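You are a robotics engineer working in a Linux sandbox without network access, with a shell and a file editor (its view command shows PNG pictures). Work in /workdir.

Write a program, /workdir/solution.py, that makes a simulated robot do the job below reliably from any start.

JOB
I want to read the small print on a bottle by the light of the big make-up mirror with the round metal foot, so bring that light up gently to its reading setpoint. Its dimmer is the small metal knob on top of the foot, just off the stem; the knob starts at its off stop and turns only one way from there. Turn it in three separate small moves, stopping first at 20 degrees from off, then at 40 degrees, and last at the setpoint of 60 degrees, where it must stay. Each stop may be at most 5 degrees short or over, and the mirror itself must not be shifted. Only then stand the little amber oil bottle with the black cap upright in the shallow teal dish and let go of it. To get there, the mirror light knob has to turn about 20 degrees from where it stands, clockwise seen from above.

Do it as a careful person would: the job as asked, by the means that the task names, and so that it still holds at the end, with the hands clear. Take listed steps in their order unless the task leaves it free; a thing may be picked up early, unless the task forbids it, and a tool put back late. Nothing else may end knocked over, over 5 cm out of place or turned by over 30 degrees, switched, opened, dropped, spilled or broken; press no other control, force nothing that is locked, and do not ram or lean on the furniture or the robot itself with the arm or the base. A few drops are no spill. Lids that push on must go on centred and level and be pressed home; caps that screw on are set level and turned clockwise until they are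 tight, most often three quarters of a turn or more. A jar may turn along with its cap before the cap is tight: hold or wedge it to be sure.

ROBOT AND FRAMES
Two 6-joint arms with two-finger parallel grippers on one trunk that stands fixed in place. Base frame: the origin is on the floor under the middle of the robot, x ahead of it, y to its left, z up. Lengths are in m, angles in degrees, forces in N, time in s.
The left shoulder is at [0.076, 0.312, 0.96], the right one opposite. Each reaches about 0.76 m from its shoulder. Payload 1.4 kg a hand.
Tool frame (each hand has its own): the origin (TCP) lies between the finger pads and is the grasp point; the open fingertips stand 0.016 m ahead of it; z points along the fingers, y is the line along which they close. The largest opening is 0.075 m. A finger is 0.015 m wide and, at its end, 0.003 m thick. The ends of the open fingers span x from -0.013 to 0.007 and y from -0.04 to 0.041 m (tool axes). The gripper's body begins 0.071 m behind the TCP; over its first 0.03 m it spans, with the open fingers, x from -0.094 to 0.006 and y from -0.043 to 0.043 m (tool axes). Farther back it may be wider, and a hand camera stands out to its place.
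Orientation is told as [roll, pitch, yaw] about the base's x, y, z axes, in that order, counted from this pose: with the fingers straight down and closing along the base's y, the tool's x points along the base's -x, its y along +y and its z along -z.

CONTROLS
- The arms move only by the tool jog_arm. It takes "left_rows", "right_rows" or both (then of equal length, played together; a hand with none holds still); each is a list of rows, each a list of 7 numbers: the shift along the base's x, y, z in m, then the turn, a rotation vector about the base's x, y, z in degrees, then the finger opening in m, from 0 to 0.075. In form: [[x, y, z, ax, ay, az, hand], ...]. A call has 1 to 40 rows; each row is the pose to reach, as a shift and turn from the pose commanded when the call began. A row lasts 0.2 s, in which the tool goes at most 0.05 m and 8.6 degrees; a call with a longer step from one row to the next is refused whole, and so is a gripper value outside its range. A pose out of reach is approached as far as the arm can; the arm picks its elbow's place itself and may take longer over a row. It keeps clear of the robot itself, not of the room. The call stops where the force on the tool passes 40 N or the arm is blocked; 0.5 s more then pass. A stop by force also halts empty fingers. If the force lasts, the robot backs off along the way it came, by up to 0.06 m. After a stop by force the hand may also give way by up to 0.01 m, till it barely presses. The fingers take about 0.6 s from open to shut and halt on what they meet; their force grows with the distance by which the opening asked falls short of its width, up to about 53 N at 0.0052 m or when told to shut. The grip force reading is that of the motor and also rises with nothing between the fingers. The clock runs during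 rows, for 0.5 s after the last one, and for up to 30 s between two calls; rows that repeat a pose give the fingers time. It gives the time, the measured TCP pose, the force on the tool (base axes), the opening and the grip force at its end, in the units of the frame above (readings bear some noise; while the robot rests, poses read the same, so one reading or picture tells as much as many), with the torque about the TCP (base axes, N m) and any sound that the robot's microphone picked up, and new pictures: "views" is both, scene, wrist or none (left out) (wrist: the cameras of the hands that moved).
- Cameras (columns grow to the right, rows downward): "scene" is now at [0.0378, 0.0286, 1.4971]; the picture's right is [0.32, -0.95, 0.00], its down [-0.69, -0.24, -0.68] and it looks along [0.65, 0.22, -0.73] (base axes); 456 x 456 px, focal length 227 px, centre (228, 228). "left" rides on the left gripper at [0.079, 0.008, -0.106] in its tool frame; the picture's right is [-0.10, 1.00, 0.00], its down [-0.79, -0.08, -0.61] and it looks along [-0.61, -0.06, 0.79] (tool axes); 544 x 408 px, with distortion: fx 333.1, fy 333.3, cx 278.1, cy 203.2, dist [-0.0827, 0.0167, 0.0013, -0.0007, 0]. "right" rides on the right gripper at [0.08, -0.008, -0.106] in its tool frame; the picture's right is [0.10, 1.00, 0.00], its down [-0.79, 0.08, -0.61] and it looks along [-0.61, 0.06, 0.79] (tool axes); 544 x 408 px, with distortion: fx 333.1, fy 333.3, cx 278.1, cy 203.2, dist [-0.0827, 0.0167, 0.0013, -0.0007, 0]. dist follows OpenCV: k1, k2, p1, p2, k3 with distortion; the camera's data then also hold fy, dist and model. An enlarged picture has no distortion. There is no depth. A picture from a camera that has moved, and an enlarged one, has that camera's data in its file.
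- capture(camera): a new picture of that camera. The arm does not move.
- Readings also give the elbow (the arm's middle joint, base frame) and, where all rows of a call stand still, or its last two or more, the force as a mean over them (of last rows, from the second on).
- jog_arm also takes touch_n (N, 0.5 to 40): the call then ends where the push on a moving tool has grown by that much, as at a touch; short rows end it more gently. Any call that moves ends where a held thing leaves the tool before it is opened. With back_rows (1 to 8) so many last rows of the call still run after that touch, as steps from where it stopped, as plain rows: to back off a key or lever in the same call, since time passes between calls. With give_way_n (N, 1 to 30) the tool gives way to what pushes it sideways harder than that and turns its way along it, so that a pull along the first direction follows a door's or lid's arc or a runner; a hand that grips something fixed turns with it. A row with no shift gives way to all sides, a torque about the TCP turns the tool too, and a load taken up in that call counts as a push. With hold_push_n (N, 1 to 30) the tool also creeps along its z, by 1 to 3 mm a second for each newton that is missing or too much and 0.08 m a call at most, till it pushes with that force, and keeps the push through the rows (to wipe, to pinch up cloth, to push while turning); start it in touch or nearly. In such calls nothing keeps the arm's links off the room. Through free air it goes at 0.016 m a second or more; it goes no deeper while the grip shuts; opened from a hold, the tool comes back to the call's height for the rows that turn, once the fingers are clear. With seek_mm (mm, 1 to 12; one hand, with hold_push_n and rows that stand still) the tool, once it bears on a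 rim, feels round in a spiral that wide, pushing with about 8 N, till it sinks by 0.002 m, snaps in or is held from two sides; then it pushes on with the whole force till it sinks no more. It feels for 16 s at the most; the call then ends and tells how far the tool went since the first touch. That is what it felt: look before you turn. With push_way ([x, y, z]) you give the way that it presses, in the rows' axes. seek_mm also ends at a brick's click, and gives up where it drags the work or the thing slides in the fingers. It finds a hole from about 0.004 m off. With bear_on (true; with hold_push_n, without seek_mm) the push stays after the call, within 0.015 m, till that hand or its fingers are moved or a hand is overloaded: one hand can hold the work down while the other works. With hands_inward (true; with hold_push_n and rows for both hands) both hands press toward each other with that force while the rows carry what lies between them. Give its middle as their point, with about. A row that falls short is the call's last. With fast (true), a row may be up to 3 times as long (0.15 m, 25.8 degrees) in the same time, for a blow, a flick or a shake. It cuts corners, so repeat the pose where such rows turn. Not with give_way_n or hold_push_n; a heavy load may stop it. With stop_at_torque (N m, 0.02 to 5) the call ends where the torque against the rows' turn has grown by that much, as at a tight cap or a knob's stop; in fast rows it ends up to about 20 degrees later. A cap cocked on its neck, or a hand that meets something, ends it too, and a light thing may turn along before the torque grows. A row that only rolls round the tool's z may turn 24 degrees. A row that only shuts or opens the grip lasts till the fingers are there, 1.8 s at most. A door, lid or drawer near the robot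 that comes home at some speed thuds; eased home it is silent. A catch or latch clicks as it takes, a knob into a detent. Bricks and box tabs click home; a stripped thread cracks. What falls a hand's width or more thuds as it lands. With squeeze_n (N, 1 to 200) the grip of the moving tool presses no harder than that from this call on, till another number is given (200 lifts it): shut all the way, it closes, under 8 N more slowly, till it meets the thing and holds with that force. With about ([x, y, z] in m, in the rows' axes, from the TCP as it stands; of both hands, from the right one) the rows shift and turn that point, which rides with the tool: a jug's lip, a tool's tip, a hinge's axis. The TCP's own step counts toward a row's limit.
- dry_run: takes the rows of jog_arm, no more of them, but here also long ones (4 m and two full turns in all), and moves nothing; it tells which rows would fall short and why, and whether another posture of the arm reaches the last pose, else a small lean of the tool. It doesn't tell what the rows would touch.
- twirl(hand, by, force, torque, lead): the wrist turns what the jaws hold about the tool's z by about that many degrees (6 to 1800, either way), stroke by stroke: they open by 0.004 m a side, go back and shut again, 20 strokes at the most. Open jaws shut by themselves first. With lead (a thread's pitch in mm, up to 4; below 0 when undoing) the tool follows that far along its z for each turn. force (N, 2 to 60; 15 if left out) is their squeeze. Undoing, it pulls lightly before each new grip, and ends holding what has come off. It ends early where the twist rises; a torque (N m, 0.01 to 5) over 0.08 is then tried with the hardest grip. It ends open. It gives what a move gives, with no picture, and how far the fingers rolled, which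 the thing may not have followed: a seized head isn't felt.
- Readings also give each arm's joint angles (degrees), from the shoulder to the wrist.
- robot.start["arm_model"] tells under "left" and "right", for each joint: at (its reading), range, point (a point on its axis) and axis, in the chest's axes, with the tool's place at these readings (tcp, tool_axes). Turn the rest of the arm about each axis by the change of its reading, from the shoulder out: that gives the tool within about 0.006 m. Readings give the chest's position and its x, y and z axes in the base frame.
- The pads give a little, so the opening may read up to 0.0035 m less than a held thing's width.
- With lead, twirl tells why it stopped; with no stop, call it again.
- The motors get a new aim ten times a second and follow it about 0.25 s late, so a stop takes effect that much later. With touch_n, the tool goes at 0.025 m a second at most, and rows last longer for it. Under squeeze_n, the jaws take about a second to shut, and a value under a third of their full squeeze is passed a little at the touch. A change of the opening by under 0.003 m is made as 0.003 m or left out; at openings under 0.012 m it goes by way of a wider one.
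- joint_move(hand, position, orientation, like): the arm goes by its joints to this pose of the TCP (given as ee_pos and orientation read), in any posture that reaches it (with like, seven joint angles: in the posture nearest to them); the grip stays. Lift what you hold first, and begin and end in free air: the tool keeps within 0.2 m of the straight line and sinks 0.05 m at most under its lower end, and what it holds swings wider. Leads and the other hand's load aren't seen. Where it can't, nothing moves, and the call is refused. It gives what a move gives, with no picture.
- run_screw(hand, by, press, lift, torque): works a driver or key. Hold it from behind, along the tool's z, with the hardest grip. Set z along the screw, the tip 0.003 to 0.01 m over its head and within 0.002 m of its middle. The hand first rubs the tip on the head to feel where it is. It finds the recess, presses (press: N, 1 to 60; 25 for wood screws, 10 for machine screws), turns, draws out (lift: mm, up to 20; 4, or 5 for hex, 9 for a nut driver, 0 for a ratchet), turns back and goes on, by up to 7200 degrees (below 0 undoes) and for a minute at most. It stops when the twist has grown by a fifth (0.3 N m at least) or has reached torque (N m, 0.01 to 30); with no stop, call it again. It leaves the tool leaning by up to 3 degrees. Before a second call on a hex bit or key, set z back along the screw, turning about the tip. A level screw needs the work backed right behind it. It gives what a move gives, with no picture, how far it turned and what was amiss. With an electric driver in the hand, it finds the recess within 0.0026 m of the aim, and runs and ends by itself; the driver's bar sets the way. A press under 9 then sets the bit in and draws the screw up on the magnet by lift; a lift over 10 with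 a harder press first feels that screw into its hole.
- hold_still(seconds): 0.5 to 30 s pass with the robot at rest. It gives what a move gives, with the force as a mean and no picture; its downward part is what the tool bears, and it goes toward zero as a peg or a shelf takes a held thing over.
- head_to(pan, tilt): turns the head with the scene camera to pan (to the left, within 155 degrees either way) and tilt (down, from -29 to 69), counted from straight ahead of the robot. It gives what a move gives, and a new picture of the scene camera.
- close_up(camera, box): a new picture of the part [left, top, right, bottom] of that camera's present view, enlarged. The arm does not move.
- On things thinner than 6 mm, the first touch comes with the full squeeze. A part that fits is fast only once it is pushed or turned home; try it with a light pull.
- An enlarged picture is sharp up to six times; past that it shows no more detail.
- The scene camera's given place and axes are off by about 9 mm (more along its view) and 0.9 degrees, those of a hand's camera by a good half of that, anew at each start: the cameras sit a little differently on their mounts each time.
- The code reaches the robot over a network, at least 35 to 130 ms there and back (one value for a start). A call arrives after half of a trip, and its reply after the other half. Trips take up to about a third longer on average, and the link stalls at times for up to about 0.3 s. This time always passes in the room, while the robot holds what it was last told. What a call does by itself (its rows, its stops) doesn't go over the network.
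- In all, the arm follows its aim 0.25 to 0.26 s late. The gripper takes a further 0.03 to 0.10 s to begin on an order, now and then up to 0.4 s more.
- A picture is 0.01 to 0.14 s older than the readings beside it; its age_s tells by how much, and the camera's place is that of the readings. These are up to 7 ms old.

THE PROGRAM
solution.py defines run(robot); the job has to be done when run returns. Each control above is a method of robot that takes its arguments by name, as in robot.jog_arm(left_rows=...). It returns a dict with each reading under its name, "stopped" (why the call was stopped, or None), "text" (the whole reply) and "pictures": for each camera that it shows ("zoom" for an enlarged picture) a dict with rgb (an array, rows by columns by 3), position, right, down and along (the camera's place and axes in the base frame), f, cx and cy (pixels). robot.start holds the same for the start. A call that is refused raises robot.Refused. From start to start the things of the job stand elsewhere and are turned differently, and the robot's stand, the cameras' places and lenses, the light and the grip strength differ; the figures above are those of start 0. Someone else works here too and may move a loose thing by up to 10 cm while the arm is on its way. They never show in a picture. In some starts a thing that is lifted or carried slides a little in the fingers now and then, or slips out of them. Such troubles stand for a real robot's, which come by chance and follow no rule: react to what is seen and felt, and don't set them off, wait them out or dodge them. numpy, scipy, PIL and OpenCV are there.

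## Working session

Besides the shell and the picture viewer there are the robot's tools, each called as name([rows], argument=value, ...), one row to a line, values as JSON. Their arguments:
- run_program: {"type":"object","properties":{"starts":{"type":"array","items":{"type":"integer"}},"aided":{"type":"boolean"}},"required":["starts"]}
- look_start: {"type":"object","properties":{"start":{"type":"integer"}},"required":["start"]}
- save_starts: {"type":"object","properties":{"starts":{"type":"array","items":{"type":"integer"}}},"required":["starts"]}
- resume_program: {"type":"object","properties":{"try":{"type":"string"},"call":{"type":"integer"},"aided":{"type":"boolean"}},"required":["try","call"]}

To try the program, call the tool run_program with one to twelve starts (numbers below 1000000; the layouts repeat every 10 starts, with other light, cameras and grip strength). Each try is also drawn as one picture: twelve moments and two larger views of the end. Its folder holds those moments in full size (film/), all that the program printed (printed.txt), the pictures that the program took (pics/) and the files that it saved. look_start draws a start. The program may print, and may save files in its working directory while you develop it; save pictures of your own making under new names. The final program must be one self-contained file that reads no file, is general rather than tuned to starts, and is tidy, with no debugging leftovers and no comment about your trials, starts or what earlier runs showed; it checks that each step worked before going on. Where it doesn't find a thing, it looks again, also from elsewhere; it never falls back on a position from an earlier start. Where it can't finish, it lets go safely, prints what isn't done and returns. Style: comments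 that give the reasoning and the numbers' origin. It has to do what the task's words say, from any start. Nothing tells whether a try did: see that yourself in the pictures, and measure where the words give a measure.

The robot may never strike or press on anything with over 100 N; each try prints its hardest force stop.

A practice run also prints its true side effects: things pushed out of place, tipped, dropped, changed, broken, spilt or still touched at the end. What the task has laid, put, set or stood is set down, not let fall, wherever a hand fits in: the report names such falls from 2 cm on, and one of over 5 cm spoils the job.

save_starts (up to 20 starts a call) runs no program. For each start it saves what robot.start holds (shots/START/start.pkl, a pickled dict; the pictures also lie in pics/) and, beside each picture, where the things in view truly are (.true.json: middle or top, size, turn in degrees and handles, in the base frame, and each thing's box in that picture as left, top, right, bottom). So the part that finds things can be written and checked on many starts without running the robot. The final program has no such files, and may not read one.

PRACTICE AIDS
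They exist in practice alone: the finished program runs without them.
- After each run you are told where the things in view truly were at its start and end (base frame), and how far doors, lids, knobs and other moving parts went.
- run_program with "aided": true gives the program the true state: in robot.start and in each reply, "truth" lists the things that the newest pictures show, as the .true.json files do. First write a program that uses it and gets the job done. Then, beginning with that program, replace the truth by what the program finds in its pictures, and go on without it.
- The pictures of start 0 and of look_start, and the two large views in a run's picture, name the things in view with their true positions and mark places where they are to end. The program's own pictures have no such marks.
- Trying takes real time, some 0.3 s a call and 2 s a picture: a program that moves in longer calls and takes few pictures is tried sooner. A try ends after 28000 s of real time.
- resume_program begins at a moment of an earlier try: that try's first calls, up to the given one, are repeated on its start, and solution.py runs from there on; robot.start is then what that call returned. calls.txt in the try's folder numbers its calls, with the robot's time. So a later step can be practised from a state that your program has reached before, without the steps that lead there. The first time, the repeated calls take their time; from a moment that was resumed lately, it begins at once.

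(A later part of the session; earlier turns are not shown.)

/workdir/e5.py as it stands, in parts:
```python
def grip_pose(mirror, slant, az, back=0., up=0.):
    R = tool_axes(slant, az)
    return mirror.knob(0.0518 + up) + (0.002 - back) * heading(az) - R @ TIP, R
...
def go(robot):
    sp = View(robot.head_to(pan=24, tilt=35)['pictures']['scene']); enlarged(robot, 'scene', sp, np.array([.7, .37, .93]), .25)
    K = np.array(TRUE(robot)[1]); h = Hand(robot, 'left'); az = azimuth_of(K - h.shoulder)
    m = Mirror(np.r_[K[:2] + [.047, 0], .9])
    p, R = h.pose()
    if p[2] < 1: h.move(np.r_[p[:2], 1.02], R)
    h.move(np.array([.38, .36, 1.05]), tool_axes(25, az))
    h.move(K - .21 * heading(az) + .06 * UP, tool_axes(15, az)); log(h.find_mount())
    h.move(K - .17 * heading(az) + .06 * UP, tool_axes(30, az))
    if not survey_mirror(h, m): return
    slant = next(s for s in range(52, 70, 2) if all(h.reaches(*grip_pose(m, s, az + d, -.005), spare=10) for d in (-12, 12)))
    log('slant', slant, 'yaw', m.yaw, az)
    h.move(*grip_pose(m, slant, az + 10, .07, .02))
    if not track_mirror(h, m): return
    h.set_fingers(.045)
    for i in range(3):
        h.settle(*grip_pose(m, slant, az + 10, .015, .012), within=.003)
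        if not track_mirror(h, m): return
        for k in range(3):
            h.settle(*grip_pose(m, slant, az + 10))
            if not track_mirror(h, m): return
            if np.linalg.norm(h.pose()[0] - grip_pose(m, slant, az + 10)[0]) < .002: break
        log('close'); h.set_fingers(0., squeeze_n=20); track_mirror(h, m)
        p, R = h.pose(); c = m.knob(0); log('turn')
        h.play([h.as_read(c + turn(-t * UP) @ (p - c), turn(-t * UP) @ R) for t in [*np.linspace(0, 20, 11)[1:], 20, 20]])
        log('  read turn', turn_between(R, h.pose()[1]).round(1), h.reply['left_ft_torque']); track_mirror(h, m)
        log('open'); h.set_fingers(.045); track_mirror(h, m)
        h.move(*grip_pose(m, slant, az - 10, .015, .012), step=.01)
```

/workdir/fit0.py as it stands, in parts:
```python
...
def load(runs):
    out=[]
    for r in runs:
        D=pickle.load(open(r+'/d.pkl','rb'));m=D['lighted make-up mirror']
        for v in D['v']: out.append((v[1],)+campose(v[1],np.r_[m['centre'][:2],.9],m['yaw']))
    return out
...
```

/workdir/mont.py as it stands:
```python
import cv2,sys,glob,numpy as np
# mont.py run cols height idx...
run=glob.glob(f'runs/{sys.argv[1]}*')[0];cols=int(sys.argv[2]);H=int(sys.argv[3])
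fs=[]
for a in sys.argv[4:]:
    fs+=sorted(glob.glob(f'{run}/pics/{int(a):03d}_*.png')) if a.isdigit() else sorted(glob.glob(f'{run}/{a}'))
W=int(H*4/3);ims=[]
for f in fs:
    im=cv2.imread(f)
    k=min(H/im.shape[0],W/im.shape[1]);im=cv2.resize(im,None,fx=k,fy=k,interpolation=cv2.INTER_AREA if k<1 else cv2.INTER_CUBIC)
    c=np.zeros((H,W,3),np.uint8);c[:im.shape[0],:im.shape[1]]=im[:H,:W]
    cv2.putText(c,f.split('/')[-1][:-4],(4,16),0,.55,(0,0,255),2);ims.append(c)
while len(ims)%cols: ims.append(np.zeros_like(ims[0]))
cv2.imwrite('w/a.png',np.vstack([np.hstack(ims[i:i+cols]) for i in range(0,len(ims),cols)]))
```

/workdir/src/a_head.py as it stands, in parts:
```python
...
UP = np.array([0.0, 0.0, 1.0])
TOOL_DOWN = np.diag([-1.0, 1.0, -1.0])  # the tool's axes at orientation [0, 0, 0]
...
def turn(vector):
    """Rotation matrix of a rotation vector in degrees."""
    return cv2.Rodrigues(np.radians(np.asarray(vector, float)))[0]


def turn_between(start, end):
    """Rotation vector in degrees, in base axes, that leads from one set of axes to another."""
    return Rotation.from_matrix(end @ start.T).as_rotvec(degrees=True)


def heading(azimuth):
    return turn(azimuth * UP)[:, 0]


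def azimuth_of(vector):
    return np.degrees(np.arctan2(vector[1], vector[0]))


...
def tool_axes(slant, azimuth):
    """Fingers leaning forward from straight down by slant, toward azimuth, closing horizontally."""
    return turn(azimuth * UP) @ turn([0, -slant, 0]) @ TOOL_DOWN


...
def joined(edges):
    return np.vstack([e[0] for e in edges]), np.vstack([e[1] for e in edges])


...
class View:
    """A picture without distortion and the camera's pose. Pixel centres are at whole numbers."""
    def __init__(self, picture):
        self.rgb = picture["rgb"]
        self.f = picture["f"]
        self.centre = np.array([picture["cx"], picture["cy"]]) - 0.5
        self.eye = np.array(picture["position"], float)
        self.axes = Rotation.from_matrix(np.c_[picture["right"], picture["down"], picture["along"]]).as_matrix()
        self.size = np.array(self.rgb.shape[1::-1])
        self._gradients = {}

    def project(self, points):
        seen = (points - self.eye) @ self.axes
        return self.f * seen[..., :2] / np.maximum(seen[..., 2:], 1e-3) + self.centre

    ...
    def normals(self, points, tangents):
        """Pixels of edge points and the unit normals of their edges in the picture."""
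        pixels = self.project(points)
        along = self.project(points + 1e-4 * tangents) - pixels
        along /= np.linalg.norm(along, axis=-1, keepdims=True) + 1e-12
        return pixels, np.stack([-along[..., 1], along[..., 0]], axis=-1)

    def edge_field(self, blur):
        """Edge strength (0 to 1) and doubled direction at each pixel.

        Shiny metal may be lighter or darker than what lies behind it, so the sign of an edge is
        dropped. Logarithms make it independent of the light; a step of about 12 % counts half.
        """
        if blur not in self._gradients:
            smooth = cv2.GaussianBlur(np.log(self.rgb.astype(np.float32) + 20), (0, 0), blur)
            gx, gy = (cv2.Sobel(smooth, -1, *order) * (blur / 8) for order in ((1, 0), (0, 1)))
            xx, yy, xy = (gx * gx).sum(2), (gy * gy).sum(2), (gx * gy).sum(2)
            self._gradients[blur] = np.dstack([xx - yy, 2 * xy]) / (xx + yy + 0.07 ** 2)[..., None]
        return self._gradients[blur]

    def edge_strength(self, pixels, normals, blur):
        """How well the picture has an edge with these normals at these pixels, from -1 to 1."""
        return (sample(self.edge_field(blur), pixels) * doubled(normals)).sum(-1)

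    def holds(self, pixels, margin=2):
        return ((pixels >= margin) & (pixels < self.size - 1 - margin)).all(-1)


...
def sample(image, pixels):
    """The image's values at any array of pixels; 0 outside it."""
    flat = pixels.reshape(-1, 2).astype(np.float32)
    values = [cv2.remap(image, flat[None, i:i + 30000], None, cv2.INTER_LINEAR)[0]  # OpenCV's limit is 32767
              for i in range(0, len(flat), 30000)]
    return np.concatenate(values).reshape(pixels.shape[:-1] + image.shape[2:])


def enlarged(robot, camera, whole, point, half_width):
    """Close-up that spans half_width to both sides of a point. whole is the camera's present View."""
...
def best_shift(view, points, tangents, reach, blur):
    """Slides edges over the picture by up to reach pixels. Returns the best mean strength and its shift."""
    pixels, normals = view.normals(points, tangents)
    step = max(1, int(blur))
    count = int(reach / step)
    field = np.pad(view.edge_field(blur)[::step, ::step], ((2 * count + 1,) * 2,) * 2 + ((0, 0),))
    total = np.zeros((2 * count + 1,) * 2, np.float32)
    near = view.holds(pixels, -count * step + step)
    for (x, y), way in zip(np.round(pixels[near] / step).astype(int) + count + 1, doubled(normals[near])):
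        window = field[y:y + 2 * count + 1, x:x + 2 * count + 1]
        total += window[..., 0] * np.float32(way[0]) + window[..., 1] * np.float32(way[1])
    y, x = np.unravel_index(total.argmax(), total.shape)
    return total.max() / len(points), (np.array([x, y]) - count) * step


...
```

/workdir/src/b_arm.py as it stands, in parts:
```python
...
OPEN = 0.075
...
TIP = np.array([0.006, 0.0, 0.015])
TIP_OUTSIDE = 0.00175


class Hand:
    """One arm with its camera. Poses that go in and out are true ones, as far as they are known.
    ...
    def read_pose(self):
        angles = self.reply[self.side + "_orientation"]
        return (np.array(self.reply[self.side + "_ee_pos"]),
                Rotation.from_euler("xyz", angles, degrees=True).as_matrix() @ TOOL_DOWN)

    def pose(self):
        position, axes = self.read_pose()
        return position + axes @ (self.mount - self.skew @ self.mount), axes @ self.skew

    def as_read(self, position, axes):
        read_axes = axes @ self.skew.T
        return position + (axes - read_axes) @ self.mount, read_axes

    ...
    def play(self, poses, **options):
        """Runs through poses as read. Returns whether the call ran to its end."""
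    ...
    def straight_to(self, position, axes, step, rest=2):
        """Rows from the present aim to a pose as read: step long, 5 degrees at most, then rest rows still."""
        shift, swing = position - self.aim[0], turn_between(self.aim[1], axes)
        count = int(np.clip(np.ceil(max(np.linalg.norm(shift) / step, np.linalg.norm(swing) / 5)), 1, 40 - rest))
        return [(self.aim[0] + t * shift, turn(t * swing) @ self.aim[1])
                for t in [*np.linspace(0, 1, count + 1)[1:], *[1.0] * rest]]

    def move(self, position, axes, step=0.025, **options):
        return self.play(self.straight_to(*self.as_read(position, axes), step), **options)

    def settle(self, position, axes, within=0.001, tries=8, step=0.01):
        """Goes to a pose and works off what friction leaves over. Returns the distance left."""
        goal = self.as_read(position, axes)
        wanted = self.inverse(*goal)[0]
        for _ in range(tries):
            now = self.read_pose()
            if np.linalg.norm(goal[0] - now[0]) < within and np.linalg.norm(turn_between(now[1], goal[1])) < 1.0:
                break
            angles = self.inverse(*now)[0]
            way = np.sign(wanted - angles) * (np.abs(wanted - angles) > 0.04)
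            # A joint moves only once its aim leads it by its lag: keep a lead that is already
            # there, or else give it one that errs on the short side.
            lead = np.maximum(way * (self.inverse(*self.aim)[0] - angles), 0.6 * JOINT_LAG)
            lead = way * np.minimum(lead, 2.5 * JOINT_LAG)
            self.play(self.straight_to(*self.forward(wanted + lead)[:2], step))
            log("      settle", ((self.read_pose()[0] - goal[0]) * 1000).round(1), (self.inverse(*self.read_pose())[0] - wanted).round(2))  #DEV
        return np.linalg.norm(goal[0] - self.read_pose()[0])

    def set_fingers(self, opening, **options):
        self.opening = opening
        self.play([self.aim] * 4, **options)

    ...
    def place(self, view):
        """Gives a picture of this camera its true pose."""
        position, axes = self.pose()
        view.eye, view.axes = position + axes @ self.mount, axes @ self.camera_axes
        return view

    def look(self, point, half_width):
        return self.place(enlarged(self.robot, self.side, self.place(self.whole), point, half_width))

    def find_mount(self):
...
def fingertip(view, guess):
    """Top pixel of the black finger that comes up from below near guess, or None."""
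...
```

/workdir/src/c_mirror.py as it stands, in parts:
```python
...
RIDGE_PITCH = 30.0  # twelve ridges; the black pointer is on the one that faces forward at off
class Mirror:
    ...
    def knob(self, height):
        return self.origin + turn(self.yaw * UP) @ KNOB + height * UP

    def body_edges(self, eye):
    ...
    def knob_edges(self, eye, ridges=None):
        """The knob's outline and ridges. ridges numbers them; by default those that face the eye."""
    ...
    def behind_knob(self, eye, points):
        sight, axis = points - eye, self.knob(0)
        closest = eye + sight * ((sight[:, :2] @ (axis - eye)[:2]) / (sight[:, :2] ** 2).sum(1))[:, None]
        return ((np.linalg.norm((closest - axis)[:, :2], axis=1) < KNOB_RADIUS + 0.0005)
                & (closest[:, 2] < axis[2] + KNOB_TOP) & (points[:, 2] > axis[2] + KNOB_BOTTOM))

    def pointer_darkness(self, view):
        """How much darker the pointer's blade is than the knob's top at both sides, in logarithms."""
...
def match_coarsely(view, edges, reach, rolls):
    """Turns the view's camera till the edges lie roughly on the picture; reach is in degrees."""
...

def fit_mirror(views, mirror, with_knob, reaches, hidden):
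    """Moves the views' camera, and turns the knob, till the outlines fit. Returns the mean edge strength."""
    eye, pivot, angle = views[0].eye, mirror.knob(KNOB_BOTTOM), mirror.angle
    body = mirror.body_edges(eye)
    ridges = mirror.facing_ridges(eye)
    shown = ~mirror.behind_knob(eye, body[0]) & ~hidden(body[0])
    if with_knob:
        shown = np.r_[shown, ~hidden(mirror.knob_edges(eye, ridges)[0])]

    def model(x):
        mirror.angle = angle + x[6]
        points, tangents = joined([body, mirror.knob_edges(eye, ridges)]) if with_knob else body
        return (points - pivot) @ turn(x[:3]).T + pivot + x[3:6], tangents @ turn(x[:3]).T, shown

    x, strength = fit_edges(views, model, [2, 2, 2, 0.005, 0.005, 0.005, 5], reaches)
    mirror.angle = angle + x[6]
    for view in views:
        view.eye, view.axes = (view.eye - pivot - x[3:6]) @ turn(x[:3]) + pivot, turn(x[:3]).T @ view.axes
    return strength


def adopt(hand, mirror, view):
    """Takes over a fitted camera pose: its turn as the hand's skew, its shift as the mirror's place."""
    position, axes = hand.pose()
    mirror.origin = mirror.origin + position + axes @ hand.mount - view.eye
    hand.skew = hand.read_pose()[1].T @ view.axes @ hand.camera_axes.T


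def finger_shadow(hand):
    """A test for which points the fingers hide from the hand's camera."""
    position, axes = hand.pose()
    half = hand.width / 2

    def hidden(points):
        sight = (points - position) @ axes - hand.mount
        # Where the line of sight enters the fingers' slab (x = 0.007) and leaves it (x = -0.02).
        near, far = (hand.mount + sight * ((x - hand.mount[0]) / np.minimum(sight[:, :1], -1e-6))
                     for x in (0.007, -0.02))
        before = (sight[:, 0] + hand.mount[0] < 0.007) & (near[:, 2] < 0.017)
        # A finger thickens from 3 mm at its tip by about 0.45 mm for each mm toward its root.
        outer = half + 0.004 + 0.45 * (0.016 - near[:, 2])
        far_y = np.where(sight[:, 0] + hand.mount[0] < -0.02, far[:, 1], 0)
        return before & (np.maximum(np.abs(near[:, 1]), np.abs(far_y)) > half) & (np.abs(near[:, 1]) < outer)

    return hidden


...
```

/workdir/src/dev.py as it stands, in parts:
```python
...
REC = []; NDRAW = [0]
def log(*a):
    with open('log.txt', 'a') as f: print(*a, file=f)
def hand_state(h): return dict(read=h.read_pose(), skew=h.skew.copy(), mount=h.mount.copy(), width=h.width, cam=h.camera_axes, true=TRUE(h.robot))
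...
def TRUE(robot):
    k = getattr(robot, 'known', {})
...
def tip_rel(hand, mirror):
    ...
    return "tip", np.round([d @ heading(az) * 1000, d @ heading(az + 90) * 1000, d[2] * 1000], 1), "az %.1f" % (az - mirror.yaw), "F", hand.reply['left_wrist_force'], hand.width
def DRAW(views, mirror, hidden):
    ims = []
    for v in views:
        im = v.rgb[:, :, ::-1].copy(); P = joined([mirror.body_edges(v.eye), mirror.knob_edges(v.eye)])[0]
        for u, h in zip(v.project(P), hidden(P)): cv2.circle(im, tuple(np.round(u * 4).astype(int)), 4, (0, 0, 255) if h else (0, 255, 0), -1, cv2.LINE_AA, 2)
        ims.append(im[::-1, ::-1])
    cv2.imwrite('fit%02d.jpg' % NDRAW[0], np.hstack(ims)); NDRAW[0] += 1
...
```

run_program(starts=[0])

```text
start 0: the program ran to its end; ended at 271 s after 218 calls; force stops 0; side effects: none; picture: runs/008_start0/film.png
truly, at the start (base frame, m): oil dropper bottle middle [0.381, 0.109, 0.94], turned -83.0 degrees; ring dish middle [0.481, 0.136, 0.909], turned -64.0 degrees; white face cloth middle [0.471, 0.362, 0.907], its own corners [[0.339, 0.254, 0.905], [0.343, 0.258, 0.91], [0.637, 0.327, 0.908], [0.633, 0.33, 0.903]], 50% lying open; main cupboard inner door middle [0.388, -0.246, 0.592], turned to 0.0 degrees (shut 0.0, open 100.0); lid middle [0.381, 0.109, 0.974], turned -83.0 degrees; basin plug middle [0.55, 0.567, 0.751], turned -83.0 degrees; main cupboard outer door middle [0.431, -0.611, 0.592], turned to 0.0 degrees (shut 0.0, open 92.0); corner cupboard inner door middle [0.301, 0.495, 0.592], turned to 0.0 degrees (shut 0.0, open 100.0)
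truly, at the end (base frame, m): oil dropper bottle middle [0.381, 0.109, 0.94], turned -83.0 degrees; ring dish middle [0.481, 0.136, 0.909], turned -64.0 degrees; lighted make-up mirror middle [0.719, 0.38, 1.096], turned -89.0 degrees; white face cloth middle [0.471, 0.362, 0.907], its own corners [[0.339, 0.254, 0.905], [0.343, 0.258, 0.91], [0.637, 0.327, 0.908], [0.633, 0.33, 0.903]], 50% lying open; mirror cord middle [0.806, 0.277, 1.041]; flosser base cord middle [0.814, 0.372, 0.999]; power flosser middle [0.753, 0.522, 1.036], turned -71.0 degrees; lighted mirror head middle [0.719, 0.38, 1.282], turned to 29.6 degrees (shut -10.0, open 32.0); lid middle [0.381, 0.109, 0.974], turned -83.0 degrees; top vanity drawer middle [0.515, 0.145, 0.771], slid to 0.0 (shut 0.0, open 0.38); main cupboard inner door middle [0.388, -0.246, 0.592], turned to 0.0 degrees (shut 0.0, open 100.0); wrapped bandage middle [0.672, -0.026, 0.944], its own corners [[0.628, -0.016, 0.902], [0.632, -0.046, 0.902], [0.703, -0.038, 0.996], [0.699, -0.008, 0.996]], 68% lying open; bandage box middle [0.667, -0.028, 0.951], turned -83.0 degrees; hand soap bottle middle [0.742, 0.647, 0.982], turned -63.0 degrees; soap pump middle [0.74, 0.648, 1.095], slid to -0.0 (shut 0.0, open 0.012); basin plug middle [0.55, 0.567, 0.751], turned -83.0 degrees
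truly, parts that move: main cupboard inner door turns from 0 (shut) to 100 (open) degrees: 0 at the start, 0 to 0 on the way, 0 at the end; main cupboard outer door turns from 0 (shut) to 92 (open) degrees: 0 at the start, 0 to 0 on the way, 0 at the end; corner cupboard inner door turns from 0 (shut) to 100 (open) degrees: 0 at the start, 0 to 0 on the way, 0 at the end; top vanity drawer slides from 0 (shut) to 380 (open) mm: 0 at the start, 0 to 0 on the way, 0 at the end; lighted mirror head turns from -10 (shut) to 32 (open) degrees: 29.6 at the start, 29.6 to 29.6 on the way, 29.6 at the end; soap pump slides from 0 (shut) to 12 (open) mm: -0 at the start, -0 to -0 on the way, -0 at the end
```

```bash
cd /workdir; python3 - <<'EOF'
import pickle,glob,numpy as np
o=pickle.load(open(sorted(glob.glob('runs/*'))[-1]+'/d.pkl','rb'))
for (j,st),L in o.items():
    print('joint',j,'step',st,' '.join(f'{c:.2f}:{q[j]:.2f}' for c,q in L))
    print('    others range',np.ptp([q for c,q in L],axis=0).round(2))
EOF
```

```text
joint 0 step 0.1 0.10:-0.16 0.20:-0.08 0.30:0.11 0.40:0.26 0.50:0.43 0.60:0.41 0.70:0.48 0.80:0.55 0.90:0.70 1.00:0.76 1.10:0.94 1.20:1.03 1.10:1.03 1.00:0.91 0.90:0.84 0.80:0.79 0.70:0.79 0.60:0.71 0.50:0.74 0.40:0.62 0.30:0.48 0.20:0.46 0.10:0.19 0.00:0.19 -0.10:0.16 -0.20:-0.02 -0.30:-0.10 -0.40:-0.40 -0.50:-0.49 -0.60:-0.41 -0.50:-0.41 -0.40:-0.36 -0.30:-0.23 -0.20:-0.27 -0.10:-0.21 0.00:-0.15
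    others range [1.53 0.19 0.45 0.97 0.58 0.41]
joint 1 step 0.15 0.15:-0.39 0.30:-0.45 0.45:-0.29 0.60:-0.09 0.75:-0.08 0.90:0.01 1.05:-0.02 1.20:0.38 1.35:0.63 1.50:0.90 1.65:0.87 1.80:1.04 1.65:1.04 1.50:1.07 1.35:1.01 1.20:1.02 1.05:0.99 0.90:0.99 0.75:0.99 0.60:0.99 0.45:1.00 0.30:0.98 0.15:1.00 0.00:0.74 -0.15:0.59 -0.30:0.43 -0.45:0.45 -0.60:0.34 -0.75:0.23 -0.90:0.25 -0.75:0.20 -0.60:0.14 -0.45:0.16 -0.30:0.20 -0.15:0.13 0.00:0.15
    others range [0.13 1.51 0.6  0.7  0.37 0.1 ]
joint 1 step 0.5 0.50:0.23 1.00:0.26 1.50:0.77 2.00:1.26 1.50:1.29 1.00:1.29 0.50:1.21 0.00:0.97 -0.50:0.40 -1.00:-0.04 -0.50:0.01 0.00:0.04
    others range [0.12 1.33 0.19 0.29 0.39 0.05]
joint 2 step 0.15 0.15:-0.01 0.30:0.47 0.45:0.48 0.60:0.53 0.75:1.01 0.90:1.30 1.05:1.32 1.20:1.14 1.35:1.16 1.50:1.38 1.65:1.50 1.80:1.66 1.65:1.71 1.50:1.66 1.35:1.63 1.20:1.60 1.05:1.56 0.90:1.50 0.75:1.29 0.60:0.95 0.45:0.97 0.30:0.72 0.15:0.75 0.00:0.23 -0.15:0.16 -0.30:0.00 -0.45:-0.00 -0.60:-0.07 -0.75:-0.33 -0.90:-0.43 -0.75:-0.44 -0.60:-0.23 -0.45:-0.35 -0.30:-0.31 -0.15:-0.25 0.00:-0.11
    others range [0.15 0.16 2.15 0.84 0.32 0.14]
joint 2 step 0.5 0.50:0.15 1.00:0.79 1.50:1.18 2.00:1.95 1.50:1.78 1.00:1.66 0.50:0.60 0.00:0.32 -0.50:0.29 -1.00:-0.80 -0.50:-0.54 0.00:0.30
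    others range [0.09 0.11 2.75 0.62 0.33 0.1 ]
joint 3 step 0.15 0.15:-0.22 0.30:-0.22 0.45:0.30 0.60:0.28 0.75:0.28 0.90:0.25 1.05:1.18 1.20:1.18 1.35:1.16 1.50:1.16 1.65:1.16 1.80:1.45 1.65:1.82 1.50:1.74 1.35:1.75 1.20:1.80 1.05:1.46 0.90:1.49 0.75:1.29 0.60:1.29 0.45:1.10 0.30:0.90 0.15:0.90 0.00:0.44 -0.15:0.36 -0.30:0.36 -0.45:0.36 -0.60:0.16 -0.75:0.16 -0.90:-0.98 -0.75:-0.83 -0.60:-0.83 -0.45:-0.85 -0.30:-0.85 -0.15:-0.51 0.00:-0.51
    others range [0.15 0.14 0.67 2.8  0.38 0.12]
joint 3 step 0.5 0.50:-0.12 1.00:0.68 1.50:0.80 2.00:1.58 1.50:1.61 1.00:1.24 0.50:0.43 0.00:0.17 -0.50:0.18 -1.00:-0.38 -0.50:-0.31 0.00:0.12
    others range [0.14 0.1  0.27 1.99 0.36 0.08]
joint 4 step 0.1 0.10:0.17 0.20:0.24 0.30:0.22 0.40:0.20 0.50:0.20 0.60:0.20 0.70:0.86 0.80:0.87 0.90:0.87 1.00:0.80 1.10:0.80 1.20:0.78 1.10:0.78 1.00:0.78 0.90:0.84 0.80:0.84 0.70:0.84 0.60:0.84 0.50:0.79 0.40:0.79 0.30:0.25 0.20:0.11 0.10:0.28 0.00:0.28 -0.10:0.29 -0.20:0.00 -0.30:0.04 -0.40:-0.05 -0.50:-0.14 -0.60:-0.14 -0.50:-0.14 -0.40:-0.16 -0.30:-0.23 -0.20:-0.17 -0.10:-0.17 0.00:-0.19
    others range [0.14 0.14 0.26 0.27 1.09 0.18]
```

```bash
cd /workdir; cat > fing.py <<'EOF'
exec(open('src/a_head.py').read());exec(open('src/b_arm.py').read());exec(open('src/dev.py').read())
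D=pickle.load(open('runs/006_start1/d.pkl','rb'))
p,P,R,w=D['f'][0];v=View(p);px=[fingertip(v,v.project(P+R@(TIP+[0,s*(w/2+TIP_OUTSIDE),0]))) for s in(-1,1)]
rays=v.ray(px)@R;d=np.linalg.lstsq(np.c_[-rays[0],rays[1]],[0,w+2*TIP_OUTSIDE,0],rcond=None)[0];mount=TIP-d@rays/2;print(mount)
for i in (2,):
  p,P,R,w=D['f'][i];v=View(p);g=p['rgb'].mean(2)<75
  for row in (195,210,240,280,320,350,380,405):
    xs=np.flatnonzero(np.diff(g[row].astype(int)))
    o=[]
    for k,x in enumerate(xs[:4]):
        r=v.ray([x+.5,row])@R
        if k in(0,3): X=mount+r*(.006-mount[0])/r[0];o.append(f'outer z {X[2]*1e3:.1f} y {(abs(X[1])-w/2)*1e3:.1f}')
        else: X=mount+r*((-1 if k==1 else 1)*w/2-mount[1])/r[1];o.append(f'inner x {X[0]*1e3:.1f} z {X[2]*1e3:.1f}')
    print(row,o)
d=pickle.load(open('shots/0/start.pkl','rb'));p=d['pictures']['left'];R=Rotation.from_euler('xyz',d['left_orientation'],degrees=True).as_matrix()@TOOL_DOWN
mount=np.array([.0805,.007,-.1073])+[-.0056,-.0021,.0043]
def ray(u):
    x=cv2.undistortPoints(((np.array(u,float)-[p['cx'],p['cy']])/p['f'])[None,None],np.eye(3),p['dist']).ravel();return R.T@(p['along']+x[0]*p['right']+x[1]*p['down'])
for u in ((189,171),(160,213),(48,318),(38,343),(112,342)): r=ray(u);print('outer',u,(mount+r*(.006-mount[0])/r[0]+[0,.0375,0])*1e3)
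for u in ((198,200),(199,260),(199,330),(198,385)): r=ray(u);print('inner',u,(mount+r*(-.0375-mount[1])/r[1])*1e3)
for u in ((300,345),(400,335),(200,388)): r=ray(u);print('body',u,(mount+r*(-.071-mount[2])/r[2])*1e3)
EOF
python3 fing.py
```

```text
[ 0.08   -0.0004 -0.1044]
195 ['outer z 13.6 y 3.3', 'inner x 7.6 z 10.6', 'inner x 0.9 z 18.0', 'outer z 9.4 y 3.4']
210 ['outer z 10.7 y 3.8', 'inner x 5.6 z 10.7', 'inner x -1.5 z 18.5', 'outer z 6.5 y 4.0']
240 ['outer z 5.2 y 4.8', 'inner x 1.7 z 10.8', 'inner x -5.4 z 18.2', 'outer z 0.9 y 5.0']
280 ['outer z -1.6 y 6.0', 'inner x -2.6 z 9.2', 'inner x -9.3 z 15.6', 'outer z -6.0 y 6.3']
320 ['outer z -7.9 y 7.2', 'inner x -5.0 z 5.1', 'inner x -13.1 z 12.9']
350 ['outer z -12.3 y 8.2', 'inner x -7.2 z 2.7', 'inner x -15.2 z 10.0']
380 ['outer z -16.4 y 9.8', 'inner x -9.4 z 0.3', 'inner x -18.3 z 8.3']
405 ['outer z -19.7 y 11.1', 'inner x -11.6 z -1.3', 'inner x -30.3 z 17.3']
outer (189, 171) [ 6.     -0.9741 13.011 ]
outer (160, 213) [  6.      -5.6433 -13.7076]
outer (48, 318) [  6.     -25.015  -55.0543]
outer (38, 343) [  6.     -23.7192 -62.236 ]
outer (112, 342) [  6.      -3.8979 -62.3556]
inner (198, 200) [ -7.4016 -37.5     10.7173]
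inner (199, 260) [-24.0444 -37.5     -8.6344]
inner (199, 330) [-40.3633 -37.5    -30.962 ]
inner (198, 385) [-50.7129 -37.5    -47.9713]
body (300, 345) [ 17.0318   3.4287 -71.    ]
body (400, 335) [ 18.263   21.6248 -71.    ]
body (200, 388) [  0.307  -19.6998 -71.    ]
```

```bash
cd /workdir; python3 - <<'EOF'
import re
a=open('src/a_head.py').read()
a=a.replace("""        self._gradients = {}
""","""        self.clear = np.ones(self.rgb.shape[:2], np.float32)  # 0 where the robot's own fingers show
        self._fields = {}
""")
a=a.replace("self._gradients[blur] = np.dstack([xx - yy, 2 * xy]) / (xx + yy + 0.07 ** 2)[..., None]","clear = cv2.erode(self.clear, np.ones((2 * int(1.5 * blur) + 1,) * 2))\n            self._fields[blur] = np.dstack([xx - yy, 2 * xy]) * (clear / (xx + yy + 0.07 ** 2))[..., None]").replace("self._gradients","self._fields")
a=a.replace("""    def holds(self, pixels, margin=2):
        return ((pixels >= margin) & (pixels < self.size - 1 - margin)).all(-1)
""","""    def holds(self, pixels):
        return sample(self.clear, pixels) > 0.99
""")
a=a.replace("near = view.holds(pixels, -count * step + step)","near = (np.abs(pixels - view.size / 2) < view.size / 2 + (count - 1) * step).all(1)")
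a=a.replace('''    """Slides edges over the picture by up to reach pixels. Returns the best mean strength and its shift."""''','''    """Slides edges over the picture by up to reach pixels. Returns the best mean strength and its shift.

    A shift by the whole reach costs a fifth of the strength, so that the nearer of two matches wins.
    """''')
a=a.replace("""    y, x = np.unravel_index(total.argmax(), total.shape)
    return total.max() / len(points), (np.array([x, y]) - count) * step""","""    away = np.linspace(-1, 1, 2 * count + 1) ** 2
    total *= 1 - 0.2 * (away[:, None] + away)
    y, x = np.unravel_index(total.argmax(), total.shape)
    return total.max() / len(points), (np.array([x, y]) - count) * step""")
open('src/a_head.py','w').write(a)

b=open('src/b_arm.py').read()
i=b.index("    def settle(");j=b.index("    def set_fingers")
b=b[:i]+'''    def settle(self, position, axes, within, tries=14):
        """Goes to a pose and works off what friction leaves over. Returns whether it got there.

        within is the miss allowed forward, sideways and upward. The joints stick and slip by some
        tenths of a degree at random, so the aim is moved on by a part of the miss till it fits.
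        """
        goal, goal_axes = self.as_read(position, axes)
        ways = turn(azimuth_of(np.cross(axes[:, 1], UP)) * UP)
        if np.linalg.norm(goal - self.read_pose()[0]) > 0.008:
            self.move(position, axes, step=0.008)
        for _ in range(tries):
            miss = goal - self.read_pose()[0]
            log("      settle", (-miss @ ways * 1000).round(1), ((self.aim[0] - goal) @ ways * 1000).round(1))  #DEV
            if (np.abs(miss @ ways) < within).all():
                return True
            lead = self.aim[0] - goal + 0.7 * miss
            lead *= min(1, 0.014 / np.linalg.norm(lead))  # friction never takes more; beyond it something is in the way
            self.play(self.straight_to(goal + lead, goal_axes, 0.008))
        return False

'''+b[j:]
b=re.sub(r"# How far each joint.*\nJOINT_LAG.*\n","",b)
b=b.replace("TIP_OUTSIDE = 0.00175\n","""TIP_OUTSIDE = 0.00175
# Cross-sections of a finger at its tip, its knee and its root: (z, least x, greatest x, thickness).
FINGER = [(0.016, -0.007, 0.007, 0.0035), (-0.013, -0.029, 0.007, 0.0085), (-0.062, -0.062, 0.007, 0.027)]
""")
b=b.replace('''        return self.place(enlarged(self.robot, self.side, self.place(self.whole), point, half_width))
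''','''        view = self.place(enlarged(self.robot, self.side, self.place(self.whole), point, half_width))
        position, axes = self.pose()
        parts = [[(x, y, z) for x in (-0.094, 0.018) for y in (-0.06, 0.06) for z in (-0.071, -0.075)]]  # the palm
        for side in (-1, 1):
            rings = [[(x0, side * self.width / 2, z), (x1, side * self.width / 2, z),
                      (x1, side * (self.width / 2 + thickness), z)] for z, x0, x1, thickness in FINGER]
            parts += [rings[0] + rings[1], rings[1] + rings[2]]
        for corners in parts:
            pixels = view.project(position + np.array(corners) @ axes.T)
            cv2.fillConvexPoly(view.clear, cv2.convexHull(np.round(pixels).astype(np.int32)), 0)
        return view
''')
open('src/b_arm.py','w').write(b)

c=open('src/c_mirror.py').read()
c=c.replace("with_knob, reaches, hidden):","with_knob, reaches):").replace(" & ~hidden(body[0])","").replace("shown = np.r_[shown, ~hidden(mirror.knob_edges(eye, ridges)[0])]","shown = np.r_[shown, np.ones(len(mirror.knob_edges(eye, ridges)[0]), bool)]")
c=c[:c.index("def finger_shadow")]+'''def fit_from_afar(view, mirror):
    """First fit in the hand's camera, whose turn may be off by ten degrees, with the mirror's yaw unknown."""
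    match_coarsely(view, mirror.body_edges(view.eye), 12, np.arange(-12, 13, 2))
    fit_mirror([view], mirror, False, (5, 4, 3, 2))
    trials = []
    facing = azimuth_of(mirror.origin - view.eye)
    for mirror.yaw in facing + np.arange(-70, 70, 0.5):
        outline = view.edge_strength(*view.normals(*mirror.knob_edges(view.eye)), 1.2).mean()
        trials.append((outline + 0.15 * mirror.pointer_darkness(view), mirror.yaw))
    mirror.yaw = max(trials)[1]
    angle = mirror.angle
    strength = fit_mirror([view], mirror, True, (2, 1.5, 1))
    mirror.angle = angle  # from afar the ridges are too fine to read it
    return strength


def fit_wide(view, mirror):
    """Refit of the whole foot from near by, where the last fit is at most a few degrees off."""
    body = mirror.body_edges(view.eye)
    shown = ~mirror.behind_knob(view.eye, body[0])
    match_coarsely(view, joined([(body[0][shown], body[1][shown]), mirror.knob_edges(view.eye)]), 4, (-2, 0, 2))
    return fit_mirror([view], mirror, False, (4, 3, 2))


def fit_knob(wide, near, mirror, least):
    """Reads the knob's angle from its ridges. They repeat, so it must lie within one pitch above least."""
    trials = []
    for mirror.angle in least + np.arange(0, RIDGE_PITCH, 1.0):
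        for side in np.arange(-0.0015, 0.0016, 0.00025):
            near.eye, near.axes = wide.eye + side * wide.axes[:, 0], wide.axes
            outline = near.edge_strength(*near.normals(*mirror.knob_edges(near.eye)), 2.0).mean()
            trials.append((outline, mirror.angle, side))
    _, mirror.angle, side = max(trials)
    near.eye = wide.eye = wide.eye + side * wide.axes[:, 0]
    return fit_mirror([wide, near], mirror, True, (3, 2, 1.5, 1, 1))


def survey_mirror(hand, mirror):
    view = hand.look(mirror.origin + 0.05 * UP, 0.125)
    REC.append(("survey", view.__dict__.copy(), mirror.__dict__.copy(), hand_state(hand)))  #DEV
    strength = fit_from_afar(view, mirror)
    log("survey", round(strength, 2), round(mirror.yaw, 1))  #DEV
    DRAW([view], mirror)  #DEV
    if strength > 0.25:
        adopt(hand, mirror, view)
    return strength > 0.25


def track_mirror(hand, mirror, least=None):
    """Refits the mirror from near by, and reads the knob's angle. Returns whether both were seen well."""
    least = mirror.angle - RIDGE_PITCH / 2 if least is None else least
    wide = hand.look(mirror.origin + 0.05 * UP, 0.095)
    REC.append(("wide", wide.__dict__.copy(), mirror.__dict__.copy(), hand_state(hand), least))  #DEV
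    fit_wide(wide, mirror)
    near = hand.look(hand.place(hand.whole).eye + hand.whole.axes @ wide.axes.T @ (mirror.knob(0.057) - wide.eye), 0.024)
    REC.append(("near", near.__dict__.copy()))  #DEV
    strength = fit_knob(wide, near, mirror, least)
    DRAW([wide, near], mirror)  #DEV
    before = mirror.knob(0), hand.skew  #DEV
    good = strength > 0.35
    if good:
        adopt(hand, mirror, wide)
    log("   track s %.2f angle %.1f TRUE %s" % (strength, mirror.angle, TRUE(hand.robot)[0]), "dk", ((mirror.knob(0) - before[0]) * 1000).round(1), "skew", turn_between(np.eye(3), hand.skew).round(1), *tip_rel(hand, mirror))  #DEV
    return good
'''
open('src/c_mirror.py','w').write(c)
d=open('src/dev.py').read()
d=d.replace("def DRAW(views, mirror, hidden):","def DRAW(views, mirror):").replace("zip(v.project(P), hidden(P))","zip(v.project(P), ~v.holds(v.project(P)))").replace("        ims.append(im[::-1, ::-1])","        im[cv2.Canny((v.clear * 255).astype(np.uint8), 50, 100) > 0] = (255, 128, 0)\n        ims.append(im[::-1, ::-1])").replace("_gradients","_fields")
open('src/dev.py','w').write(d)
e=open('e5.py').read()
e=e.replace("within=.003)","within=.004)").replace("h.settle(*grip_pose(m, slant, az + 10))","h.settle(*grip_pose(m, slant, az + 10), within=[.0025,.0012,.0015])").replace("< .002: break","< .003: break").replace("squeeze_n=20","squeeze_n=(200,30,12)[i]")
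e=e.replace("h.reply['left_ft_torque']); track_mirror(h, m)","h.reply['left_ft_torque'], h.reply['left_gripper_force']); track_mirror(h, m, m.angle-3)").replace("0.0518","0.0508")
e+='''    h.move(*grip_pose(m, slant, az, .15, .05)); h.set_fingers(OPEN)
    B = np.array(robot.known['oil dropper bottle']['centre']); by = robot.known['oil dropper bottle']['yaw'] + 90; Dd = np.array(robot.known['ring dish']['centre'])
    h.move(np.array([.42, .36, 1.06]), tool_axes(35, az))
    sp = View(robot.head_to(pan=10, tilt=50)['pictures']['scene']); enlarged(robot, 'scene', sp, (B + Dd) / 2, .3); enlarged(robot, 'scene', sp, B, .1)
    h.move(B - .07 * heading(by) + .11 * UP, tool_axes(30, by)); h.look(B, .2)
    h.move(B - .07 * heading(by) + .04 * UP, tool_axes(35, by)); h.look(B, .2); h.look(B, .07)
    h.move(B, tool_axes(35, by), step=.01); h.look(B, .09)
'''
open('e5.py','w').write(e)
EOF
cat src/a_head.py src/b_arm.py src/c_mirror.py src/dev.py e5.py > solution.py; python3 -c "import solution"
```

```text
(no output)
```

run_program(starts=[8], aided=true)

```text
start 8: the program ran to its end; ended at 89 s after 87 calls; force stops 0; side effects: none; picture: runs/009_start8/film.png
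truly, at the start (base frame, m): oil dropper bottle middle [0.399, 0.058, 0.94], turned -97.0 degrees; ring dish middle [0.521, 0.013, 0.909], turned -128.0 degrees; white face cloth middle [0.545, 0.283, 0.907], its own corners [[0.392, 0.209, 0.905], [0.397, 0.212, 0.91], [0.698, 0.21, 0.908], [0.695, 0.213, 0.903]], 50% lying open; lid middle [0.399, 0.058, 0.974], turned -97.0 degrees; main cupboard inner door middle [0.322, -0.289, 0.592], turned to 0.0 degrees (shut 0.0, open 100.0); bandage box middle [0.644, -0.142, 0.951], turned -97.0 degrees; wrapped bandage middle [0.65, -0.142, 0.944], its own corners [[0.609, -0.122, 0.902], [0.606, -0.152, 0.902], [0.677, -0.16, 0.996], [0.68, -0.131, 0.996]], 68% lying open; corner cupboard inner door middle [0.411, 0.452, 0.592], turned to 0.0 degrees (shut 0.0, open 100.0); top vanity drawer middle [0.537, 0.061, 0.771], slid to 0.0 (shut 0.0, open 0.38); swab jar middle [0.771, -0.333, 0.955], turned -97.0 degrees; white stand mirror middle [0.769, -0.196, 1.054], turned -91.0 degrees; basin plug middle [0.537, -0.641, 0.751], turned -97.0 degrees; swab jar lid middle [0.771, -0.333, 1.026], turned -97.0 degrees; tall pad jar middle [0.767, -0.429, 0.985], turned -97.0 degrees; main tap lever middle [0.722, -0.518, 1.01], turned to -0.0 degrees (shut 0.0, open 24.0); tall pad jar lid middle [0.767, -0.429, 1.081], turned -97.0 degrees
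truly, at the end (base frame, m): mirror light knob middle [0.745, 0.261, 0.955], turned to 44.3 degrees (shut 0.0, open 90.0); oil dropper bottle middle [0.399, 0.058, 0.94], turned -97.0 degrees; ring dish middle [0.521, 0.013, 0.909], turned -128.0 degrees; lid middle [0.399, 0.058, 0.974], turned -97.0 degrees; top vanity drawer middle [0.537, 0.061, 0.771], slid to 0.0 (shut 0.0, open 0.38); white face cloth middle [0.545, 0.283, 0.907], its own corners [[0.392, 0.209, 0.905], [0.397, 0.212, 0.91], [0.698, 0.21, 0.908], [0.695, 0.213, 0.903]], 50% lying open; main cupboard inner door middle [0.322, -0.289, 0.592], turned to 0.0 degrees (shut 0.0, open 100.0); bandage box middle [0.644, -0.142, 0.951], turned -97.0 degrees; wrapped bandage middle [0.65, -0.142, 0.944], its own corners [[0.609, -0.122, 0.902], [0.606, -0.152, 0.902], [0.677, -0.16, 0.996], [0.68, -0.131, 0.996]], 68% lying open; wrapped bandage middle [0.655, -0.145, 0.949], its own corners [[0.62, -0.125, 0.902], [0.617, -0.155, 0.902], [0.679, -0.163, 1.004], [0.683, -0.133, 1.004]], 60% lying open; swab jar middle [0.771, -0.333, 0.955], turned -97.0 degrees; white stand mirror middle [0.769, -0.196, 1.054], turned -91.0 degrees; basin plug middle [0.537, -0.641, 0.751], turned -97.0 degrees; swab jar lid middle [0.771, -0.333, 1.026], turned -97.0 degrees; tall pad jar middle [0.767, -0.429, 0.985], turned -97.0 degrees; main tap lever middle [0.722, -0.518, 1.01], turned to -0.0 degrees (shut 0.0, open 24.0)
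truly, parts that move: main cupboard inner door turns from 0 (shut) to 100 (open) degrees: 0 at the start, 0 to 0 on the way, 0 at the end; corner cupboard inner door turns from 0 (shut) to 100 (open) degrees: 0 at the start, 0 to 0 on the way, 0 at the end; top vanity drawer slides from 0 (shut) to 380 (open) mm: 0 at the start, 0 to 0 on the way, 0 at the end; main tap lever turns from 0 (shut) to 24 (open) degrees: -0 at the start, -0 to -0 on the way, -0 at the end; mirror light knob turns from 0 (shut) to 90 (open) degrees: 0 at the start, 0 to 44.3 on the way, 44.3 at the end; flosser button slides from 0 (shut) to 2 (open) mm: -0 at the start, -0 to -0 on the way, -0 at the end; lighted mirror head turns from -10 (shut) to 32 (open) degrees: 29.6 at the start, 29.6 to 29.6 on the way, 29.6 at the end; soap pump slides from 0 (shut) to 12 (open) mm: -0 at the start, -0 to -0 on the way, -0 at the end
```

```bash
cd /workdir; cat $(ls -d runs/* | tail -1)/log.txt | cut -c1-200; ls $(ls -d runs/* | tail -1)/pics/*.png | tail -7
```

```text
NOT DONE None [('left hand out of reach, approached as far as the arm can', 'row 8 (row 8: joint 4 at its end (1 is at the shoulder); short by 0.02 m and 1.0 degrees)')]
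mount [-1.5  0.5  7.4] 0.38
True
survey 0.66 -10.7
slant 58 yaw -10.656973447283782 -3.2528913780469617
   track s 0.60 angle 0.0 TRUE 0.0 dk [ 0.6 -6.1 -1.8] skew [ 0.7  4.1 -7.2] tip [-80.1   5.4  61.9] az 17.3 F [5.2, -1.0, 1.9] 0.075
      settle [-11.3  -1.2   5.4] [0. 0. 0.]
      settle [-4.  -1.3  0.6] [ 7.9  0.9 -3.8]
   track s 0.59 angle 0.4 TRUE 0.0 dk [-0.1 -0.3  1.5] skew [ 0.8  3.8 -6.7] tip [-17.7  -1.8  61.9] az 17.3 F [-9.2, 0.0, -1.9] 0.045
      settle [-11.   -1.8   5.6] [0. 0. 0.]
      settle [-2.2  0.   2.1] [ 7.7  1.3 -3.9]
      settle [-1.9  0.1 -0.1] [ 9.3  1.3 -5.4]
   track s 0.65 angle 0.3 TRUE 0.0 dk [ 0.6 -0.2  0.9] skew [ 0.7  3.7 -6.8] tip [-1.2  0.6 49.8] az 17.9 F [-8.7, 0.9, -1.9] 0.045
close
   track s 0.59 angle 0.3 TRUE 0.2 dk [ 0.  -0.2  0.3] skew [ 0.7  3.7 -6.7] tip [-1.   0.1 49.8] az 17.8 F [-0.6, 0.7, 2.0] 0.0173
turn
  read turn [  0.8  -0.9 -18.4] [-0.04, -0.08, 0.15] 52.6
   track s 0.63 angle 19.0 TRUE 18.4 dk [4.8 0.7 0.8] skew [ 0.8  3.7 -8. ] tip [-1.   0.2 49.8] az -0.0 F [13.6, -0.8, -1.0] 0.0173
open
   track s 0.65 angle 18.8 TRUE 18.7 dk [ 1.5  0.7 -0.2] skew [ 0.6  3.2 -8.2] tip [-11.4  -3.6  45.2] az -0.7 F [7.9, -1.0, -0.1] 0.0453
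      settle [-10.    1.4   8.6] [0. 0. 0.]
      settle [-3.2  0.5 -2.5] [ 7. -1. -6.]
   track s 0.57 angle 19.1 TRUE 18.7 dk [-6.7 -3.6 -0.4] skew [ 0.6  3.5 -7. ] tip [-10.    1.6  59.4] az 16.9 F [-9.4, 1.8, -2.6] 0.0453
      settle [-10.4   0.8   3.8] [0. 0. 0.]
      settle [-3.1 -0.2  2. ] [ 7.3 -0.6 -2.6]
      settle [-1.1 -0.4  1.4] [ 9.5 -0.4 -4. ]
   track s 0.59 angle 19.1 TRUE 18.7 dk [1.3 0.2 0.2] skew [ 0.7  3.9 -6.9] tip [-1.2 -0.5 50.7] az 17.4 F [-7.9, 1.2, -1.7] 0.0453
close
   track s 0.57 angle 24.0 TRUE 18.6 dk [-0.5 -2.9  0.2] skew [ 1.4  3.6 -6.4] tip [-0.2  0.8 49.8] az 16.8 F [3.5, -0.5, 2.6] 0.0176
turn
  read turn [  0.8  -0.1 -18.2] [-0.09, -0.07, 0.11] 26.4
   track s 0.57 angle 30.0 TRUE 30.3 dk [4.9 4.7 2. ] skew [ 0.8  2.8 -8. ] tip [-2.4  0.2 50. ] az -0.2 F [3.7, -0.5, -3.6] 0.0174
open
   track s 0.67 angle 30.0 TRUE 30.4 dk [ 0.7  0.7 -2.3] skew [ 0.8  3.3 -8.2] tip [-7.1 -3.9 45.8] az -1.1 F [2.7, 0.2, -0.7] 0.0454
      settle [-10.3   0.9   8.8] [0. 0. 0.]
      settle [-3.5 -0.3 -2.6] [ 7.2 -0.6 -6.2]
   track s 0.60 angle 30.7 TRUE 30.4 dk [-7.2 -3.3 -0.2] skew [ 0.9  3.5 -6.9] tip [-9.9  0.3 59.3] az 17.0 F [-9.4, 2.3, -1.3] 0.0454
      settle [-10.6  -0.4  -1.5] [0. 0. 0.]
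      settle [-3.8 -0.3  8.1] [7.4 0.3 1.1]
      settle [-1.2 -0.3  1.2] [10.1  0.5 -4.6]
   track s 0.64 angle 30.9 TRUE 30.4 dk [1.  1.4 0.2] skew [ 1.   3.7 -6.5] tip [-1.1 -2.1 50.9] az 17.4 F [-5.5, 0.2, -0.6] 0.0454
      settle [-2.3 -2.3  0.5] [ 8.9 -1.5 -5.2]
      settle [-1.4 -2.1  0.5] [10.6  0.2 -5.6]
      settle [-1.  -1.5  0.4] [11.5  1.6 -5.9]
      settle [-0.5  0.9  0.2] [12.2  2.7 -6.2]
   track s 0.62 angle 30.8 TRUE 30.4 dk [ 0.3  1.2 -0. ] skew [ 1.   3.7 -6.6] tip [ 0.3  0.1 50.6] az 17.9 F [-5.6, -0.3, -0.7] 0.0454
close
   track s 0.60 angle 30.0 TRUE 30.4 dk [ 0.3 -0.3  0.3] skew [ 0.9  3.9 -6.6] tip [ 3.7  0.1 48.1] az 18.1 F [6.4, -2.1, 3.9] 0.0176
turn
  read turn [  1.   -0.3 -18.4] [-0.02, -0.15, 0.1] 11.8
   track s 0.61 angle 48.1 TRUE 44.3 dk [ 2.3 -1.3 -0.1] skew [ 1.6  3.6 -7.5] tip [ 2.8  0.6 48.4] az -0.5 F [-3.9, -0.2, -4.7] 0.0176
open
   track s 0.64 angle 44.3 TRUE 44.3 dk [1.7 1.9 0.1] skew [ 1.1  3.2 -7.9] tip [-4.4 -3.7 46.1] az -0.7 F [-0.2, 0.1, -1.8] 0.0446
runs/009_start8/pics/091_scene.png
runs/009_start8/pics/092_zoom.png
runs/009_start8/pics/093_zoom.png
runs/009_start8/pics/095_zoom.png
runs/009_start8/pics/098_zoom.png
runs/009_start8/pics/099_zoom.png
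runs/009_start8/pics/101_zoom.png
```

```bash
cd /workdir; python3 mont.py 009 3 408 92 93 95 98 99 101
```

```text
(no output)
```

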